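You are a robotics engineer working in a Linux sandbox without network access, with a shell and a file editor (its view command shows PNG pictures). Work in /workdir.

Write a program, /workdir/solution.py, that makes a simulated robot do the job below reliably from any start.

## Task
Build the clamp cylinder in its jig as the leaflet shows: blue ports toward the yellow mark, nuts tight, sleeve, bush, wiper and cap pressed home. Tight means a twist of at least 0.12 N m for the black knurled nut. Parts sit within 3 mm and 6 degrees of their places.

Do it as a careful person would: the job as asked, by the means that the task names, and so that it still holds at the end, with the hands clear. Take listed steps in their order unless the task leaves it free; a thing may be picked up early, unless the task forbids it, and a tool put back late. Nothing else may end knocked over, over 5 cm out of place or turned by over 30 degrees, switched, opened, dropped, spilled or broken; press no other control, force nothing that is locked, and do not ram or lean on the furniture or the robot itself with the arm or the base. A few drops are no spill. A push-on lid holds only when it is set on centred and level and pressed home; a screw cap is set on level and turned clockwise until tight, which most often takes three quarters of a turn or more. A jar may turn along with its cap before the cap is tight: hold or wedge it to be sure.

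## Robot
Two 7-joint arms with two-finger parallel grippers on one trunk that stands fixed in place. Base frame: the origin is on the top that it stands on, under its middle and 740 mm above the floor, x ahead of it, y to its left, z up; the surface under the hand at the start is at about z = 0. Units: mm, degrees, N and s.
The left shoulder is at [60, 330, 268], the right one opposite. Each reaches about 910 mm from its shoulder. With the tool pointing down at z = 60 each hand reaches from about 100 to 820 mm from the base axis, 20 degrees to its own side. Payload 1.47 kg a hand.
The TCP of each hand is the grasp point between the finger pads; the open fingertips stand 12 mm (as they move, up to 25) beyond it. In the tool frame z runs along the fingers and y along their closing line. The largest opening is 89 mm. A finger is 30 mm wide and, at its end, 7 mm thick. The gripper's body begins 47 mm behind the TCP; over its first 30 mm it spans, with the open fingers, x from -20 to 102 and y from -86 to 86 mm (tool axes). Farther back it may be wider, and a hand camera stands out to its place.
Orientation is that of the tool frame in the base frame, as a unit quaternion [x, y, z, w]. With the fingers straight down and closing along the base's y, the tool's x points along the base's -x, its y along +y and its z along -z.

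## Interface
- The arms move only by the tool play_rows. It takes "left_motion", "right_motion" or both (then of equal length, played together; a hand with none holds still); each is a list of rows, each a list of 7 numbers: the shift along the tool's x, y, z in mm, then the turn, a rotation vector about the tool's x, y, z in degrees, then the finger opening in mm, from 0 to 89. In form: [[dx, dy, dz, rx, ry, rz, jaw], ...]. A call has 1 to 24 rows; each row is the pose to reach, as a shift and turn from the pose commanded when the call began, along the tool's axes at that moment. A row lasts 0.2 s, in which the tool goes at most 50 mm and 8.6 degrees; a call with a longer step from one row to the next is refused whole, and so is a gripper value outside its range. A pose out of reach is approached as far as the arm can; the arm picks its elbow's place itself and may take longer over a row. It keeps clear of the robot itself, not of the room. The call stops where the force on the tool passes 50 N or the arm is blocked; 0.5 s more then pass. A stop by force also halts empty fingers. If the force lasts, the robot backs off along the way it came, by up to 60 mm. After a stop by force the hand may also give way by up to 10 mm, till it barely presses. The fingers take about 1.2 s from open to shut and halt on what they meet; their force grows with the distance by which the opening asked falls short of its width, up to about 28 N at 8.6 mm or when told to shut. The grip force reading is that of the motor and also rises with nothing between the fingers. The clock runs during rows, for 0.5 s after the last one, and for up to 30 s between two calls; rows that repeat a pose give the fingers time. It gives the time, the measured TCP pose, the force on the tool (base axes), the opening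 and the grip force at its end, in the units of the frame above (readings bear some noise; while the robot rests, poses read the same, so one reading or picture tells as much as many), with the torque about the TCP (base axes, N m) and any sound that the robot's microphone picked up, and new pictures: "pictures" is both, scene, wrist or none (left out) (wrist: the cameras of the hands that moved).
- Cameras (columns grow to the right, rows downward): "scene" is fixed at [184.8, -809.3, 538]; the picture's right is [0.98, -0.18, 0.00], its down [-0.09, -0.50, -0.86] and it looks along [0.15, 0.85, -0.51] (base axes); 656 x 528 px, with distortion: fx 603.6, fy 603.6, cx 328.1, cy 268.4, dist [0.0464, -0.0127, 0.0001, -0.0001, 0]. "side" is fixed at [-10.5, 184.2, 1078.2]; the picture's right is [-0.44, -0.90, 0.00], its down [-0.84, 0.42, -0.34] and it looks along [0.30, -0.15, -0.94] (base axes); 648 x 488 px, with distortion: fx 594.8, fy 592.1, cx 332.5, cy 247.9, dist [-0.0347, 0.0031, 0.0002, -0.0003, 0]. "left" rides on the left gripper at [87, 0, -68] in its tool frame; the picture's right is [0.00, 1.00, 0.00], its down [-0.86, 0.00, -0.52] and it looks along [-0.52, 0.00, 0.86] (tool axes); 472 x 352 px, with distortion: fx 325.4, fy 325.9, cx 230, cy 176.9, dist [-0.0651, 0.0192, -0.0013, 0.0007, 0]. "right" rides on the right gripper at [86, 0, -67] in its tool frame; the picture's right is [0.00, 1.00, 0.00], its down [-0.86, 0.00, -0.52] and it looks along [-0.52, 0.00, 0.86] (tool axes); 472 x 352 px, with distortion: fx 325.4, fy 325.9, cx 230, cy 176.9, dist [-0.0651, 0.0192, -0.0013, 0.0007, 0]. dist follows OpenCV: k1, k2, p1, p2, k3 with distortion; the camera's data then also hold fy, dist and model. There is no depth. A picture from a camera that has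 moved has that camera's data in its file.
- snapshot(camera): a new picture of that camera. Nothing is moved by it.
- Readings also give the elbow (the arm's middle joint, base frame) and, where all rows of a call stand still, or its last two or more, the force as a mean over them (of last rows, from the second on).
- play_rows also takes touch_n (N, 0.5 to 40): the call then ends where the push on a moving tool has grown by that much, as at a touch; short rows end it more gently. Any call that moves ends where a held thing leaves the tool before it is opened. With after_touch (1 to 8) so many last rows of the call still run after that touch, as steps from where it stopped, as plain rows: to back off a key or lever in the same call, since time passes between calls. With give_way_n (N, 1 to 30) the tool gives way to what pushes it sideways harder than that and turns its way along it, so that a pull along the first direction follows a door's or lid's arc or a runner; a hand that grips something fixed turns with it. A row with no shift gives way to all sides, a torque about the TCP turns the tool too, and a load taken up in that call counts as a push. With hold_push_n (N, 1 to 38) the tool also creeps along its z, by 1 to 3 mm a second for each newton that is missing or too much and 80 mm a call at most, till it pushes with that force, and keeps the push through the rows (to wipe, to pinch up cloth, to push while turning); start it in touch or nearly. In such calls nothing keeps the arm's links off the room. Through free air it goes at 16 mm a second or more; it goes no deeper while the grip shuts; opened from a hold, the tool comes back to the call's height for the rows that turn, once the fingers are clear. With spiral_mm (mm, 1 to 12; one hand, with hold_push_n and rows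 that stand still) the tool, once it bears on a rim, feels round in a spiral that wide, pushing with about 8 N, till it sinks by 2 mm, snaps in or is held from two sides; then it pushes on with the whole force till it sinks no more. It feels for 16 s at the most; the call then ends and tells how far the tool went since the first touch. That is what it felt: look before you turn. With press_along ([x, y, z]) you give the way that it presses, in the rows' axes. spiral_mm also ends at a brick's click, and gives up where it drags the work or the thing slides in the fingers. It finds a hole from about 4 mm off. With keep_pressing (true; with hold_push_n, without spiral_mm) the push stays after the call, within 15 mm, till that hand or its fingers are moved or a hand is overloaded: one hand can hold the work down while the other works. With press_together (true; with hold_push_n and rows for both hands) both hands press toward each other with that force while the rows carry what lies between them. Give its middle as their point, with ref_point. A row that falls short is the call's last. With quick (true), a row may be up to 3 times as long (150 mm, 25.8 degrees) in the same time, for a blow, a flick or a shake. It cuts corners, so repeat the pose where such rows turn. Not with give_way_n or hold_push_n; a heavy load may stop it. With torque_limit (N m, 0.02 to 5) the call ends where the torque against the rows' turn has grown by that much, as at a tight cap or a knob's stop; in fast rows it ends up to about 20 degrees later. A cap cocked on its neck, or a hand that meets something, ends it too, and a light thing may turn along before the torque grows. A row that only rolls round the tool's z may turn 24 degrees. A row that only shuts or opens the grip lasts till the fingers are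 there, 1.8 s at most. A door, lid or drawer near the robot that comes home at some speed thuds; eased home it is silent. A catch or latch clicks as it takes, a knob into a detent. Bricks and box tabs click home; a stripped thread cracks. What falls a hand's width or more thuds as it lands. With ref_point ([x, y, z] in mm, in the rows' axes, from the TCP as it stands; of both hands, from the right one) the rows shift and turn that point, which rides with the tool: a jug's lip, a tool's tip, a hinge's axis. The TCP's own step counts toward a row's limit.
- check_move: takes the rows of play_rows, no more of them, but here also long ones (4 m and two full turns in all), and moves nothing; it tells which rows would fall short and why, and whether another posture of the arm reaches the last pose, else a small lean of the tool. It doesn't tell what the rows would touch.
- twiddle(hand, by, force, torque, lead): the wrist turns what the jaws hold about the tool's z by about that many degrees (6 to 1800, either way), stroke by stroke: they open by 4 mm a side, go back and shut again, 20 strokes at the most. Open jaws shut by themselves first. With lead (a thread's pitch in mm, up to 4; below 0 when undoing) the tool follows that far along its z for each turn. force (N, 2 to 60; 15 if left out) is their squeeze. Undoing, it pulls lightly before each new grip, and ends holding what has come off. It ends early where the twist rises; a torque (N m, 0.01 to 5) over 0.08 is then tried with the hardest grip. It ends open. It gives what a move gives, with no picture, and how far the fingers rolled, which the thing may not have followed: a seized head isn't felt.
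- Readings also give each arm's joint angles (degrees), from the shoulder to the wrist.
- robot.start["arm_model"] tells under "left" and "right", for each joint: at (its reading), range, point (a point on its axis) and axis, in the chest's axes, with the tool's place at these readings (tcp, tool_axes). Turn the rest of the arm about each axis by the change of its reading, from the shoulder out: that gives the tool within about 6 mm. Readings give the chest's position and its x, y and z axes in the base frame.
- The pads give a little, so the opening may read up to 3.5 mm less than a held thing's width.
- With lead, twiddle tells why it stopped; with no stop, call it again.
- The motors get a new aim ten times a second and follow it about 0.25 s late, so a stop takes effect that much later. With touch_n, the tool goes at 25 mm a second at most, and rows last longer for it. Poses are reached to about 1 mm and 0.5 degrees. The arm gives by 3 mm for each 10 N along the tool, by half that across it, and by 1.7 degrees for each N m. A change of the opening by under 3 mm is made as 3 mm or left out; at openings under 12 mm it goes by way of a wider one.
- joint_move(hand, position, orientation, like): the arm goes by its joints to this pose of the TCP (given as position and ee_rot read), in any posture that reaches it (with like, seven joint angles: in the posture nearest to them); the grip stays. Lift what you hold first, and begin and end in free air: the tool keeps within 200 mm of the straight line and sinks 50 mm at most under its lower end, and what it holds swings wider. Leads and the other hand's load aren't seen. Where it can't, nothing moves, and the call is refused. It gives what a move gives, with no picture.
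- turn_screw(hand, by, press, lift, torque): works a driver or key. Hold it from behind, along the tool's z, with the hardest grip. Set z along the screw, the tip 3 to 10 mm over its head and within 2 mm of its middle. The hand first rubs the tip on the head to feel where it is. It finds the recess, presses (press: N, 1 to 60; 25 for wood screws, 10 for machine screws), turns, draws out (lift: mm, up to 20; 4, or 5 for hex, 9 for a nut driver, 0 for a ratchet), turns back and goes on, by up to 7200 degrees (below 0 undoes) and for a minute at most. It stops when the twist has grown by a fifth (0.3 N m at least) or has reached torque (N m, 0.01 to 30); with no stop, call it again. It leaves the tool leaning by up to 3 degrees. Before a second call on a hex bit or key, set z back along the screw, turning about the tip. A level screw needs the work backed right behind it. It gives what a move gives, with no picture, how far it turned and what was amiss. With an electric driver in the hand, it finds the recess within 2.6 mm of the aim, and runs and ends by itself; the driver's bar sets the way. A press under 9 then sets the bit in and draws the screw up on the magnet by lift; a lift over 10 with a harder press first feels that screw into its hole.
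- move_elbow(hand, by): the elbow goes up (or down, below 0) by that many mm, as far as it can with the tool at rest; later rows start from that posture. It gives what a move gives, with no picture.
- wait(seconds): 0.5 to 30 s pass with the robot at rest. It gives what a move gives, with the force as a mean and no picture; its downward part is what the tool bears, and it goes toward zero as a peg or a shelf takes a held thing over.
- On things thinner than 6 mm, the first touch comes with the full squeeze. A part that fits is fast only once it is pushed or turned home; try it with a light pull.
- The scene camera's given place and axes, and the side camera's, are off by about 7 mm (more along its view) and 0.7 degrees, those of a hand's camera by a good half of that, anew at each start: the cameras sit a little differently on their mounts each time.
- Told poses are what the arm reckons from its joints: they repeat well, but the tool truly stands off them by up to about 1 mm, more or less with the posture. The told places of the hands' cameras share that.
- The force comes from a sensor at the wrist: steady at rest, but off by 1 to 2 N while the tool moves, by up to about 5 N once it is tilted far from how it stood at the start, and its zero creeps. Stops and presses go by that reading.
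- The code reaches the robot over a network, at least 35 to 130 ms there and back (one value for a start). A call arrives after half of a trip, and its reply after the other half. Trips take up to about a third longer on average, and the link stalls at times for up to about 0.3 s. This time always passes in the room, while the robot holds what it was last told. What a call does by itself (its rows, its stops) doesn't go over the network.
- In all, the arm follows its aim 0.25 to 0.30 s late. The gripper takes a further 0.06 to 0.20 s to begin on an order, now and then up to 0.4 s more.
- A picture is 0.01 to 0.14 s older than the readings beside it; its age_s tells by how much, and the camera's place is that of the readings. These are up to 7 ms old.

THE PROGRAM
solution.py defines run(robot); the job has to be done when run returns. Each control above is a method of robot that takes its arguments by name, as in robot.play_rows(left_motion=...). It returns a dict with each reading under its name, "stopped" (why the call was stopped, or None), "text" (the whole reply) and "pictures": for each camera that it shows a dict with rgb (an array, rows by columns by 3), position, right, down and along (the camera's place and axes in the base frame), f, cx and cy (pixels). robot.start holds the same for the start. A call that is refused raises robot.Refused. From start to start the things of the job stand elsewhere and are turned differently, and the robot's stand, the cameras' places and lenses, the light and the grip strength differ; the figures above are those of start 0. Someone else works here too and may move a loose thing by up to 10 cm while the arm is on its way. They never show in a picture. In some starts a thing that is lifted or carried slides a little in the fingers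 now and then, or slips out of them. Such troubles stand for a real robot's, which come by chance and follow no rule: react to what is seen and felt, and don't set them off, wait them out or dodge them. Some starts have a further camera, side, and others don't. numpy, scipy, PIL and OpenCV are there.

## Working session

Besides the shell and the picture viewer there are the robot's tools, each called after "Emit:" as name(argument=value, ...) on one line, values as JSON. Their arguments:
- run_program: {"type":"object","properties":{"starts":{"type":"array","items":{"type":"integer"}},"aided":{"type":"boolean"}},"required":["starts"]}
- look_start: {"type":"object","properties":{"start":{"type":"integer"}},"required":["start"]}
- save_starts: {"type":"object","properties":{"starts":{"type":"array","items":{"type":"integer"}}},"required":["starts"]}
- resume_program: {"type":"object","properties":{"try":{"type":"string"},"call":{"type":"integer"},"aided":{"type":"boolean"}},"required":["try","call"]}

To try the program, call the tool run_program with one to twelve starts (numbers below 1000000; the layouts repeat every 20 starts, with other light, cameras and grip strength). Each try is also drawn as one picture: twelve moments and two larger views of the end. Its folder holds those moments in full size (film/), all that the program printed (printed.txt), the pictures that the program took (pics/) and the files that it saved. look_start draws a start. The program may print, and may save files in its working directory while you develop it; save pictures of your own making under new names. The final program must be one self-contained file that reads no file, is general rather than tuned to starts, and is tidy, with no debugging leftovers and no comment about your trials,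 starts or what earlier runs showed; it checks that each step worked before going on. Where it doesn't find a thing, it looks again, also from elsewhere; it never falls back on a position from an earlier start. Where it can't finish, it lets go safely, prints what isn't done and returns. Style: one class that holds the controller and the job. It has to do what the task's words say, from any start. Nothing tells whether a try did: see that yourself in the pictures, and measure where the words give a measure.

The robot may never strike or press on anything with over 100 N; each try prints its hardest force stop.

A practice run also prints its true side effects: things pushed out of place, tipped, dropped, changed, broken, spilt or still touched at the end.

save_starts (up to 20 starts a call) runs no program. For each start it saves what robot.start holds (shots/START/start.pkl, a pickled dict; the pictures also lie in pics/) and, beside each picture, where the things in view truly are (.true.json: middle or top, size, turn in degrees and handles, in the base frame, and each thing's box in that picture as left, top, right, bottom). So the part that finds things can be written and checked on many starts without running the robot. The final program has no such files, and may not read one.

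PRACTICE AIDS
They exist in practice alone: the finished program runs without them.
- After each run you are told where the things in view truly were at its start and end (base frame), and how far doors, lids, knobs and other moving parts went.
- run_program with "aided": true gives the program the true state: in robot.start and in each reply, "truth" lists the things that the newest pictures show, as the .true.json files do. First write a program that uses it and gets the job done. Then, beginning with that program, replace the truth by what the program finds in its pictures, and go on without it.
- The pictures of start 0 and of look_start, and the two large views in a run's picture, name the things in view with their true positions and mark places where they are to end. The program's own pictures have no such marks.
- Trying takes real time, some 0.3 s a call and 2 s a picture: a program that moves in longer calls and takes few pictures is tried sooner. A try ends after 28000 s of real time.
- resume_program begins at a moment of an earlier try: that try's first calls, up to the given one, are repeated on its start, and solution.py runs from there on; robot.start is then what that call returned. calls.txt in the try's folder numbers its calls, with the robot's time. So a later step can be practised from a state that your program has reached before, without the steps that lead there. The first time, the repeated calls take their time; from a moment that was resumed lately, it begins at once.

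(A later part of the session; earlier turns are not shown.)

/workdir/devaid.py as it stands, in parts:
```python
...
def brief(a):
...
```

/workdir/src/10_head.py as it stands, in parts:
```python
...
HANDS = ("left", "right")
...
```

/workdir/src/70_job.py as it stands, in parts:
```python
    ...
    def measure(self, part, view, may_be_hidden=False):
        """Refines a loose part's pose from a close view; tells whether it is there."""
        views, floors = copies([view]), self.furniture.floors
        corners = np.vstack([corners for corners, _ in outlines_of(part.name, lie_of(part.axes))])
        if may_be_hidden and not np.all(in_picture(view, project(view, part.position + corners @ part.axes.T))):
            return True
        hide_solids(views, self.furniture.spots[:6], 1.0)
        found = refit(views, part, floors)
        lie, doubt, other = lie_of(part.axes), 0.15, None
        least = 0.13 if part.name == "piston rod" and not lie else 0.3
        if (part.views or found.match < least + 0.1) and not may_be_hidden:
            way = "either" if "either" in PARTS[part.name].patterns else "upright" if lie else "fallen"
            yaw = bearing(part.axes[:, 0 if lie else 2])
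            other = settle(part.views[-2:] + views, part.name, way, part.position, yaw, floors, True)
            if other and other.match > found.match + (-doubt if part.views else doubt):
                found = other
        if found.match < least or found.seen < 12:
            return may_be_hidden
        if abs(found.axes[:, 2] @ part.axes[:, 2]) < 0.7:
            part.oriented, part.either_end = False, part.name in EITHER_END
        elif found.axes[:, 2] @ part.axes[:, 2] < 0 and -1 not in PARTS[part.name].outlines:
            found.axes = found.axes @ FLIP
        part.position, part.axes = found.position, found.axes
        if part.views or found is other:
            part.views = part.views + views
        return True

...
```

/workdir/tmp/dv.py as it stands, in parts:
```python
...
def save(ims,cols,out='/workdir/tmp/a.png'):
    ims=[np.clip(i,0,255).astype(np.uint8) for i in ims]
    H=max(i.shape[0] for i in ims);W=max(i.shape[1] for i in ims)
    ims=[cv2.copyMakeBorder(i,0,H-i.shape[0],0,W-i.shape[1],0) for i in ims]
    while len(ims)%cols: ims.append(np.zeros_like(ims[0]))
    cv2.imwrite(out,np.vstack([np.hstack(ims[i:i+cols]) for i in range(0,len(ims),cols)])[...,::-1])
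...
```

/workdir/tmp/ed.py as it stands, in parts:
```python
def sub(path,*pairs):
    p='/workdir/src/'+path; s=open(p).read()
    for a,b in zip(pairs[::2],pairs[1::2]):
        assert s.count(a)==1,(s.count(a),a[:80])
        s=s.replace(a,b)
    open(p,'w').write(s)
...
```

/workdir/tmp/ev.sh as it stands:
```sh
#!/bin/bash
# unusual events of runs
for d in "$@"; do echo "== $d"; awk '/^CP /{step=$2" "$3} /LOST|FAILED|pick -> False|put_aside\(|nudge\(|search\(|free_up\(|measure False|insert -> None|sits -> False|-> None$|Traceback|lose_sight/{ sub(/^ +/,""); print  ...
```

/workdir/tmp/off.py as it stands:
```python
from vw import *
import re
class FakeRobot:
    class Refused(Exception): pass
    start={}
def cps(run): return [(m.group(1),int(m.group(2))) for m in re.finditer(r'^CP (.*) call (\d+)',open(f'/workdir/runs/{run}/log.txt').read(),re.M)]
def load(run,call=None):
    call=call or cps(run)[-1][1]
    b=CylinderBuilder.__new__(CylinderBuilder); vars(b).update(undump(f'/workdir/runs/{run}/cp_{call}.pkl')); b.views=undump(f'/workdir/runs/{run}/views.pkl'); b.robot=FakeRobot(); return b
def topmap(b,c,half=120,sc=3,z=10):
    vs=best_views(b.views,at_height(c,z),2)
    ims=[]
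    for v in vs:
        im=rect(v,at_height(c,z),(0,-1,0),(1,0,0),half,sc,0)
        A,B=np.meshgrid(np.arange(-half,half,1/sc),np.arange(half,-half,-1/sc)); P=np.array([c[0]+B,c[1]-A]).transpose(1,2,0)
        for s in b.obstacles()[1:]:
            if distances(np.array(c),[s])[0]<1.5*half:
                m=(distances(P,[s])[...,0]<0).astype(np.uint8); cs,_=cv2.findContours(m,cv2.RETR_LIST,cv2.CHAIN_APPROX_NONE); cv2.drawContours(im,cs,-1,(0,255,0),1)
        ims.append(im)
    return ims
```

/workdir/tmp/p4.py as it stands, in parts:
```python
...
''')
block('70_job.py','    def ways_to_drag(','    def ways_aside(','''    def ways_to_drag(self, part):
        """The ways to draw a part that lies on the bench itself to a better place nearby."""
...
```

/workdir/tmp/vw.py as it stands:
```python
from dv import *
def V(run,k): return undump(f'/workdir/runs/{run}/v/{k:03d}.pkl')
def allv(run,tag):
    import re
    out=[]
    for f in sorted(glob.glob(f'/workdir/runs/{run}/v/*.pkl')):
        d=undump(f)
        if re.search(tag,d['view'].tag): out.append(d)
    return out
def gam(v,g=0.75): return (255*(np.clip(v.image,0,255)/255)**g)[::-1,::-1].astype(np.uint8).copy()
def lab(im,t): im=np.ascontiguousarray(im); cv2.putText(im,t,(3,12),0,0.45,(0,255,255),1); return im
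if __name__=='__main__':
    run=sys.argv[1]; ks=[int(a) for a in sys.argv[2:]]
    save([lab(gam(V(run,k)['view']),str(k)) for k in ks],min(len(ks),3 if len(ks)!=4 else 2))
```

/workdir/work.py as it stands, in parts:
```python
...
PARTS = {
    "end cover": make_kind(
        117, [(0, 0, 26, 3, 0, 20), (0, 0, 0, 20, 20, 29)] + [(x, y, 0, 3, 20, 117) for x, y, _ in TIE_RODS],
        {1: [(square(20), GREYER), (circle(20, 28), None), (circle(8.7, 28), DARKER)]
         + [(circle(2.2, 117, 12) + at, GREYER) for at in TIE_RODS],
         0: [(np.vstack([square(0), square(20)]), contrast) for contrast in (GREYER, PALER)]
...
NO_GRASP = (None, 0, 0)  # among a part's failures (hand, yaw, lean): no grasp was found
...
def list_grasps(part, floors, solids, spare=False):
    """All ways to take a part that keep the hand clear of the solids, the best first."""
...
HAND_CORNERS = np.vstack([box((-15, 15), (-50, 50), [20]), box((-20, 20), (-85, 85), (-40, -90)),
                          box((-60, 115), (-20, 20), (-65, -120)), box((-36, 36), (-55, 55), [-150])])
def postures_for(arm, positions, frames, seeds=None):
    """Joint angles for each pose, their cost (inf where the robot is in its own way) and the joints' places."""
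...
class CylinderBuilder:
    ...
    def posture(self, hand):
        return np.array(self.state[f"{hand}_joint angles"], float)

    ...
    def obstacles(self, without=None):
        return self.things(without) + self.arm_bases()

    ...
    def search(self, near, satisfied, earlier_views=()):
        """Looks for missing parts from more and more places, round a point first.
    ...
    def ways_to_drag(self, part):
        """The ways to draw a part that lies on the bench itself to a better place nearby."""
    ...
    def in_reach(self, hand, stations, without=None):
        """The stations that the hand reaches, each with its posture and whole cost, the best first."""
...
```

View /workdir/tmp/a.png

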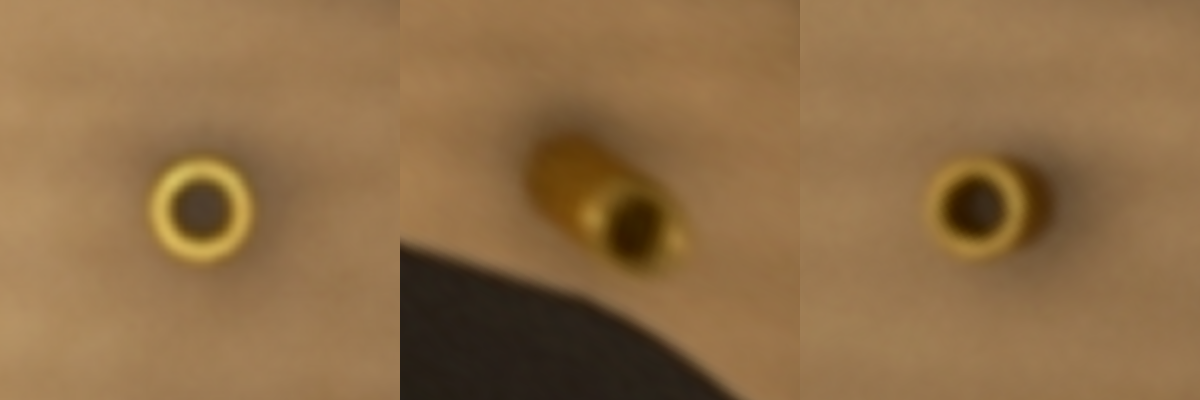

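```bash
cd /workdir/tmp && python3 - <<'EOF'
from ed import *
sub('70_job.py','''        if (part.views or found.match < least + 0.1) and not may_be_hidden:
            way = "either" if "either" in PARTS[part.name].patterns else "upright" if lie else "fallen"
''','''        way = "either" if "either" in PARTS[part.name].patterns else "upright" if lie else "fallen"
        if (part.views or way == "either" or found.match < least + 0.1) and not may_be_hidden:
''')
EOF
cd ..; for s in 126 132; do echo "== $s"; awk '/^CP wiper/{p=1} /^CP cap/{p=0} p' runs/065_start$s/log.txt | grep -E "pick\(|pick ->|put_aside\(|press_home ->|HEARD|LOST|insert\(|drag\(|search\(|FAILED" | sed 's/^ *//; s/  */ /g' | cut -c1-130; done
```

```text
== 126
pick(wiper@[393.1 -55. 29.9] z[0.0, 0.0, -1.0], grasp(right yaw180 lean-30 aside6 d3.5 o35 c1.7)) t1425
pick -> True cpu0.3
put_aside() t1470
pick(wiper@[ 344.5 -225.3 11.5] z[-0.87, 0.5, 0.0], grasp(left yaw330 lean-15 aside-6 d3.5 o35 c1.2)) t1483
pick -> True cpu0.2
insert(wiper) t1505
press_home -> False cpu0.4
drag(wiper@[349.3 251.7 127.7] z[-0.0, 0.0, -1.0]) t1601
pick(wiper@[349.3 251.7 127.7] z[-0.0, 0.0, -1.0], grasp(left yaw135 lean0 aside6 d3.5 o29 c16.4)) t1601
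pick -> True cpu0.1
put_aside() t1616
pick(wiper@[393.3 -55.2 30. ] z[-0.0, -0.0, -1.0], grasp(right yaw180 lean-30 aside6 d3.5 o35 c1.7)) t1628
pick -> True cpu0.3
put_aside() t1672
pick(wiper@[ 344.6 -225.3 11.5] z[-0.87, 0.5, 0.0], grasp(left yaw330 lean-15 aside-6 d3.5 o35 c1.2)) t1685
search([ 344.6 -225.3 11.5], fn, [view0,view1,view2,view3]) t1699
pick -> False cpu2.4
pick(wiper@[ 326. -214. 2.2] z[-0.0, -0.0, 1.0], grasp(left yaw120 lean0 aside0 d1.2 o35 c0.6)) t1710
pick -> False cpu1.2
pick(wiper@[ 325.8 -214.2 2. ] z[-0.0, 0.0, 1.0], grasp(left yaw90 lean0 aside0 d1.0 o35 c1.4)) t1725
search([ 325.8 -214.3 2.1], fn, [view0,view1,view2,view3]) t1731
pick -> False cpu3.0
pick(wiper@[ 312.5 -270.4 2.7] z[-0.0, -0.0, 1.0], grasp(left yaw120 lean0 aside0 d1.7 o35 c0.5)) t1741
pick -> True cpu1.3
insert(wiper) t1758
press_home -> False cpu0.5
drag(wiper@[349.7 251.7 127.4] z[-0.0, 0.0, -1.0]) t1849
drag(wiper@[349.7 252.2 127.1] z[-0.0, 0.0, -1.0]) t1852
drag(wiper@[349.9 252.3 127.4] z[0.0, 0.0, -1.0]) t1855
drag(wiper@[350. 252.2 127.1] z[-0.0, 0.0, -1.0]) t1857
drag(wiper@[349.7 251.7 127.5] z[-0.0, 0.0, -1.0]) t1860
== 132
pick(wiper@[ 369. -490.9 30. ] z[-0.0, 0.0, -1.0], grasp(right yaw180 lean-30 aside6 d3.5 o35 c1.5)) t1917
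pick -> True cpu0.2
put_aside() t1955
pick(wiper@[310.1 -45.2 11.5] z[-1.0, 0.0, 0.0], grasp(right yaw360 lean-15 aside-6 d3.5 o35 c1.1)) t1967
pick -> True cpu0.2
insert(wiper) t1987
press_home -> False cpu0.5
drag(wiper@[ 400.9 -201.6 128.1] z[-0.0, -0.0, -1.0]) t2085
pick(wiper@[ 400.9 -201.6 128.1] z[-0.0, -0.0, -1.0], grasp(right yaw450 lean50 aside-13 d3.5 o35 c11.8)) t2085
pick -> True cpu0.1
put_aside() t2110
pick(wiper@[324.9 -40.3 11.5] z[-0.87, -0.5, 0.0], grasp(right yaw30 lean-15 aside-6 d3.5 o35 c1.2)) t2122
pick -> False cpu0.1
pick(wiper@[319.5 -34.8 11.7] z[-0.87, -0.5, 0.02], grasp(right yaw30 lean-15 aside-6 d3.5 o35 c1.2)) t2134
pick -> True cpu0.1
insert(wiper) t2154
HEARD 2192.4 snap
press_home -> True cpu0.1
```

```bash
cd /workdir && grep -B4 -m2 "come_down FAILED right" runs/065_start123/log.txt | cut -c1-200; grep -E "^ *(pick\(bush|drag\(bush)" runs/065_start123/log.txt | cut -c1-140; cd tmp; cat > t81.py <<'EOF'
from off import *
run='065_start123'
b=load(run); d=V(run,85); b.loose,b.built=d['loose'],d['built']
p=[p for p in b.loose if p.name=='bush'][0]; print(p.position,p.failures)
work.LEANS=(0,15,-15,30,-30,-40,50,-50,-60,65)
p.failures=[NO_GRASP]
G=list_grasps(p,b.furniture.floors,b.obstacles(p),True); print(len(G))
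for h in HANDS:
    O=b.in_reach(h,G,p); print(h,len(O))
    seen=set()
    for o in O:
        if (o.yaw,o.lean) not in seen and len(seen)<14:
            seen.add((o.yaw,o.lean)); a,c,j=postures_for(b.arms[h],o.position[None],o.axes[None]); col=b.arms[h].point[0,:2]
            print(brief(o),o.posture.round(),'wrist',np.linalg.norm(j[0,5:,:2]-col,axis=1).round(),'hand',np.linalg.norm((HAND_CORNERS@o.axes.T+o.position)[:,:2]-col,axis=1).min().round())
D=b.ways_to_drag(p); print('drags',len(D))
for h in HANDS:
    O=b.in_reach(h,D,p); print(h,len(O))
    for o in O[:8]: print(o.cost,o.path,o.position,o.axes[:,2],o.posture.round())
save([gam(V(run,k)['view']) for k in (82,83,84,85)],2)
EOF
python3 t81.py
```

```text
      choose_grasp -> grasp(right yaw285 lean-30 aside10 d3.5 o38 c21.9) cpu0.9
      pick(bush@[  43.7 -239.7   10.5] z[-0.0, -0.0, -1.0], grasp(right yaw285 lean-30 aside10 d3.5 o38 c21.9)) t1765
          look 86 right nut[-22.0, -22.1, 122.0]t0 nut[22.0, 21.9, 122.0]t0 nut[22.0, -22.1, 122.0]t0
        measure True bush@[  43.7 -239.3   11. ] z[-0.0, -0.0, -1.0] m0.74 n79 err [-0.3  0.7 -1. ]
        come_down FAILED right [  43.1 -237.2   72.2]
--
      choose_grasp -> grasp(right yaw285 lean-30 aside10 d3.5 o38 c26.0) cpu1.0
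      pick(bush@[  43.7 -239.3   11. ] z[-0.0, -0.0, -1.0], grasp(right yaw285 lean-30 aside10 d3.5 o38 c26.0)) t1775
          look 87 right nut[-22.0, -22.1, 122.0]t0 nut[22.0, 21.9, 122.0]t0 nut[22.0, -22.1, 122.0]t0
        measure True bush@[  43.7 -239.3   11.1] z[-0.0, -0.0, -1.0] m0.77 n79 err [-0.3  0.7 -0.9]
        come_down FAILED right [  43.1 -237.2   72.4]
    pick(bush@[   6.9 -221.3   11.5] z[0.0, 0.0, 1.0], grasp(right yaw300 lean-30 aside6 d4.0 o38 c2.5)) t1715
    drag(bush@[  43.9 -239.8   10.6] z[0.0, -0.0, -1.0]) t1758
    drag(bush@[  43.7 -239.7   10.5] z[-0.0, -0.0, -1.0]) t1765
      pick(bush@[  43.7 -239.7   10.5] z[-0.0, -0.0, -1.0], grasp(right yaw285 lean-30 aside10 d3.5 o38 c21.9)) t1765
      pick(bush@[  43.7 -239.3   11. ] z[-0.0, -0.0, -1.0], grasp(right yaw285 lean-30 aside10 d3.5 o38 c26.0)) t1775
      pick(bush@[  43.7 -239.3   11.1] z[-0.0, -0.0, -1.0], grasp(right yaw285 lean-30 aside10 d3.5 o38 c33.4)) t1785
    drag(bush@[  43.8 -239.6   10.5] z[-0.0, -0.0, -1.0]) t1800
      pick(bush@[  43.8 -239.6   10.5] z[-0.0, -0.0, -1.0], grasp(right yaw285 lean-30 aside10 d3.5 o38 c44.4)) t1800
      pick(bush@[  43.8 -239.4   10.5] z[-0.0, -0.0, -1.0], grasp(right yaw285 lean-30 aside10 d3.5 o38 c50.4)) t1811
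      pick(bush@[  43.8 -239.4   10.4] z[0.0, -0.0, -1.0], grasp(right yaw285 lean-30 aside10 d3.5 o38 c58.5)) t1820
      pick(bush@[  44.  -239.6   10.5] z[0.0, -0.0, -1.0], grasp(right yaw285 lean-30 aside10 d3.5 o38 c68.4)) t1830
      pick(bush@[  43.9 -239.4   10.6] z[0.0, -0.0, -1.0], grasp(right yaw285 lean-30 aside10 d3.5 o38 c74.3)) t1840
      pick(bush@[  43.9 -239.4   10.6] z[0.0, -0.0, -1.0], grasp(right yaw285 lean-30 aside10 d3.5 o38 c81.3)) t1849
      pick(bush@[  44.  -239.3   10.6] z[0.0, -0.0, -1.0], grasp(right yaw285 lean-30 aside10 d3.5 o38 c88.9)) t1859
[  43.92 -239.79   10.63] [(None, 0, 0), (None, 0, 0)]
0
left 0
right 0
drags 0
left 0
right 0
```

View /workdir/tmp/a.png

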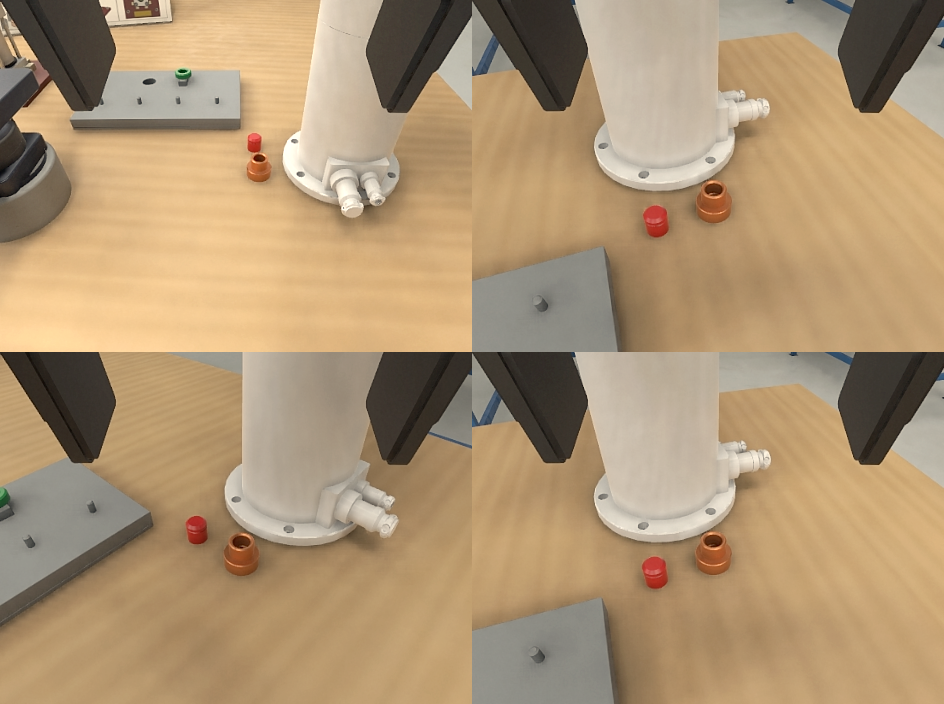

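```bash
cd /workdir && python3 - <<'EOF'
import glob,re
for f in sorted(glob.glob('runs/0[56][0-9]_*/log.txt')):
    if int(f[5:8])<56: continue
    L=open(f).read().split('\n'); seq=[]; out=[]
    for i,l in enumerate(L):
        m=re.match(r' *nudge\((\w+)[^@]*@.*?z\[([^\]]*)\].*, (\d)\) t',l)
        if m:
            c=[re.search(r'cost=([\d.]+) hand=(\w)',x) for x in L[i:i+8]]; c=[x for x in c if x]
            if m.group(3)=='0': out.append(m.group(1)+':')
            out[-1]+=f' {float(c[0].group(1)):.0f}{c[0].group(2)}' if c else ' ?'
    bad=[o for o in out if len(o.split())>2 or any(float(x[:-1])>6 for x in o.split()[1:] if x!='?')]
    if bad: print(f[5:-8],bad,len(out))
EOF
tmp/ev.sh 062_start87 | head -20; grep -E "SIGHT" runs/062_start87/log.txt | cut -c1-170 | head -20
```

```text
059_start63 ['blue: 1l 2l'] 1
059_start77 ['blue: 11l 8l'] 2
062_start81 ['blue: 10l'] 1
062_start87 ['blue: 4l 4l 4l 4l 4l', 'white: 2l 1l 2l 0l 0l', 'piston: 2l 2l 2l 2l 3l'] 3
063_start20 ['blue: 1r 1r 1r 1r 1r'] 1
063_start21 ['blue: 11l 7l 0l'] 1
063_start23 ['gasket: 18l', 'blue: 23l 21l 21l 22l 21l', 'white: 16r 9r 14r 25r'] 3
063_start26 ['blue: 8l 2l 1l'] 1
063_start39 ['white: 1l 0l 1l 0l 0l'] 2
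065_start121 ['gasket: 0l 0l', 'blue: 9l'] 2
065_start123 ['gasket: 13l', 'blue: 24l 16l 2l 1l', 'white: 10l 28l 29l 29l 27l'] 3
065_start126 ['gasket: 0l 0l', 'blue: 3l 4l 4l'] 2
065_start132 ['gasket: 0r 0r'] 2
== 062_start87
[] search([400.  199.7   0. ], fn) t40
[clear call] put_aside() t79
[gasket call] put_aside() t145
[gasket call] put_aside() t169
[blue seal] nudge(blue seal@[398.8 197.   53.8] z[-0.32, -0.3, 0.9], blue seal@[400.  199.7  47. ] z[0.0, 0.0, 1.0], 0) t370
[blue seal] nudge(blue seal@[399.6 197.6  52.4] z[-0.36, -0.31, 0.88], blue seal@[400.  199.7  47. ] z[0.0, 0.0, 1.0], 1) t404
[blue seal] nudge(blue seal@[399.6 197.4  52.3] z[-0.38, -0.32, 0.87], blue seal@[400.  199.7  47. ] z[0.0, 0.0, 1.0], 2) t439
[blue seal] nudge(blue seal@[399.4 197.4  52.5] z[-0.38, -0.32, 0.87], blue seal@[400.  199.7  47. ] z[0.0, 0.0, 1.0], 3) t473
[blue seal] nudge(blue seal@[399.8 197.6  52.2] z[-0.37, -0.32, 0.87], blue seal@[400.  199.7  47. ] z[0.0, 0.0, 1.0], 4) t506
[white ring] nudge(white ring@[400.5 200.6  61.2] z[0.43, 0.3, 0.85], white ring@[400.  199.7  53. ] z[0.0, 0.0, 1.0], 0) t565
[white ring] nudge(white ring@[400.8 201.1  61.3] z[0.43, 0.25, 0.87], white ring@[400.  199.7  53. ] z[0.0, 0.0, 1.0], 1) t594
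[white ring] nudge(white ring@[400.6 201.1  61.5] z[0.41, 0.26, 0.87], white ring@[400.  199.7  53. ] z[0.0, 0.0, 1.0], 2) t622
[white ring] nudge(white ring@[400.8 200.3  60.7] z[0.48, 0.02, 0.88], white ring@[400.  199.7  53. ] z[0.0, 0.0, 1.0], 3) t650
[white ring] nudge(white ring@[401.1 200.3  60.9] z[0.46, -0.0, 0.89], white ring@[400.  199.7  53. ] z[0.0, 0.0, 1.0], 4) t679
[piston plate] nudge(piston plate@[402.4 196.8  63.4] z[0.34, -0.27, 0.9], piston plate@[400.  199.7  59. ] z[0.0, 0.0, 1.0], 0) t738
[piston plate] nudge(piston plate@[402.2 197.   63.5] z[0.33, -0.26, 0.91], piston plate@[400.  199.7  59. ] z[0.0, 0.0, 1.0], 1) t766
[piston plate] nudge(piston plate@[402.5 197.1  63.2] z[0.33, -0.27, 0.9], piston plate@[400.  199.7  59. ] z[0.0, 0.0, 1.0], 2) t794
[piston plate] nudge(piston plate@[402.5 197.   63.3] z[0.33, -0.27, 0.91], piston plate@[400.  199.7  59. ] z[0.0, 0.0, 1.0], 3) t822
[piston plate] nudge(piston plate@[402.4 196.9  63.1] z[0.32, -0.28, 0.91], piston plate@[400.  199.7  59. ] z[0.0, 0.0, 1.0], 4) t850
    SIGHT end cover v 22 m0.68 t0 [-1.  -0.4  0.1] true [-0.   0.3  0.5] 0 -> (False, 0)
    SIGHT gasket v 29 m0.67 t0 [ 0.5 -0.3 -0.5] true [-0.  -0.7  0. ] 0 -> (False, 0)
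    SIGHT piston rod v 35 m0.26 t2 [-0.4 -1.5 -0. ] true [-120.     1.3  -71.5] 103 -> (False, 2)
    SIGHT blue seal v 38 m0.29 t26 [-1.2 -2.6  6.8] true [ -3.  -11.7  -5. ] 0 -> (False, 26)
    SIGHT blue seal v 40 m0.31 t28 [-0.4 -2.   5.4] true [ -3.  -12.7  -5. ] 20 -> (False, 28)
    SIGHT blue seal v 42 m0.35 t30 [-0.4 -2.3  5.3] true [ -3.  -12.7  -5. ] 20 -> (False, 30)
    SIGHT blue seal v 44 m0.35 t30 [-0.6 -2.3  5.5] true [ -3.  -12.7  -5. ] 21 -> (False, 30)
    SIGHT blue seal v 46 m0.31 t30 [-0.3 -2.1  5.2] true [ -3.  -12.7  -5. ] 21 -> (False, 30)
    SIGHT white ring v 49 m0.36 t31 [0.5 0.9 8.2] true [-0.   5.3 -6. ] 21 -> (False, 31)
    SIGHT white ring v 50 m0.43 t30 [0.8 1.4 8.3] true [-0.   5.3 -6. ] 21 -> (False, 30)
    SIGHT white ring v 51 m0.36 t29 [0.6 1.4 8.5] true [-0.   5.3 -6. ] 21 -> (False, 29)
    SIGHT white ring v 52 m0.35 t28 [0.8 0.7 7.7] true [-0.   5.3 -6. ] 21 -> (False, 28)
    SIGHT white ring v 53 m0.29 t27 [1.1 0.7 7.9] true [-0.   5.3 -6. ] 21 -> (False, 27)
    SIGHT piston plate v 56 m0.42 t26 [ 2.4 -2.9  4.4] true [-1.  -1.7 -5. ] 0 -> (False, 26)
    SIGHT piston plate v 57 m0.47 t25 [ 2.2 -2.7  4.5] true [-1.  -1.7 -5. ] 0 -> (False, 25)
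    SIGHT piston plate v 58 m0.46 t25 [ 2.5 -2.5  4.2] true [-1.  -1.7 -5. ] 0 -> (False, 25)
    SIGHT piston plate v 59 m0.43 t25 [ 2.5 -2.7  4.3] true [-1.  -1.7 -5. ] 0 -> (False, 25)
    SIGHT piston plate v 60 m0.42 t25 [ 2.4 -2.8  4.1] true [-1.  -1.7 -5. ] 0 -> (False, 25)
    SIGHT sleeve v 63 m0.30 t0 [-0.7  0.2  0.4] true [-0.  -0.7 -5.5] 0 -> (False, 0)
```

```bash
cd /workdir && wc -l src/*.py && grep -n "def " src/70_job.py
```

```text
    37 src/10_head.py
   106 src/20_geometry.py
   207 src/30_camera.py
    32 src/35_fit.py
    96 src/40_jig.py
   519 src/45_parts.py
   313 src/50_planning.py
   290 src/60_class.py
   733 src/70_job.py
  2333 total
3:    def arm_bases(self):
8:    def things(self, without=None):
13:    def obstacles(self, without=None):
16:    def missing(self):
21:    def add_parts(self, views, window=None, earlier_views=(), least=0.0):
43:    def look_closer(self, part):
49:    def take_stock(self):
59:    def search(self, near, satisfied, earlier_views=()):
79:    def look_for(self, part):
85:    def measure(self, part, view, may_be_hidden=False):
112:    def orient(self, part):
137:    def free_seats(self, step):
144:    def seen_by(self, hand, point):
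148:    def ways_to_seat(self, held, step, without=None):
163:    def spot_costs(self, name, lie, near, without=None):
174:    def ways_to_drag(self, part):
187:    def ways_aside(self, held, lie, near, without=None):
205:    def in_reach(self, hand, stations, without=None):
214:    def choose_grasp(self, part, onward, spare=False):
240:    def lose_sight_of(self, part):
248:    def pick(self, part, grasp):
298:    def see_held(self):
308:    def follow_slide(self):
318:    def lost_part(self):
324:    def let_go(self, opening):
332:    def put_aside(self):
347:    def grasp_to_move(self, part):
352:    def move_aside(self, part):
362:    def free_up(self, part):
373:    def is_still_there(self, part):
380:    def drag(self, part):
394:    def shielded(self, part):
405:    def clear_jig(self):
417:    def fetch(self, step):
441:    def lower(self, hand, goal, slack):
465:    def insert(self, step):
493:    def sight(self, step, seat):
510:    def nudge(self, ring, seat, attempt):
534:    def sits(self, step, seat):
560:    def seat_below(self, step, part):
567:    def station(self, poses):
583:    def push_down(self, hand, force):
589:    def press_home(self, step, may_be_home):
616:    def over_nut(self, nut, height):
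625:    def roll(self, hand, angle, **options):
631:    def run_down(self, nut):
644:    def tighten(self, nut):
661:    def tighten_all(self):
670:    def install(self, step):
694:    def build(self):
701:    def let_go_safely(self):
713:    def run(self):
732:def run(robot):
```

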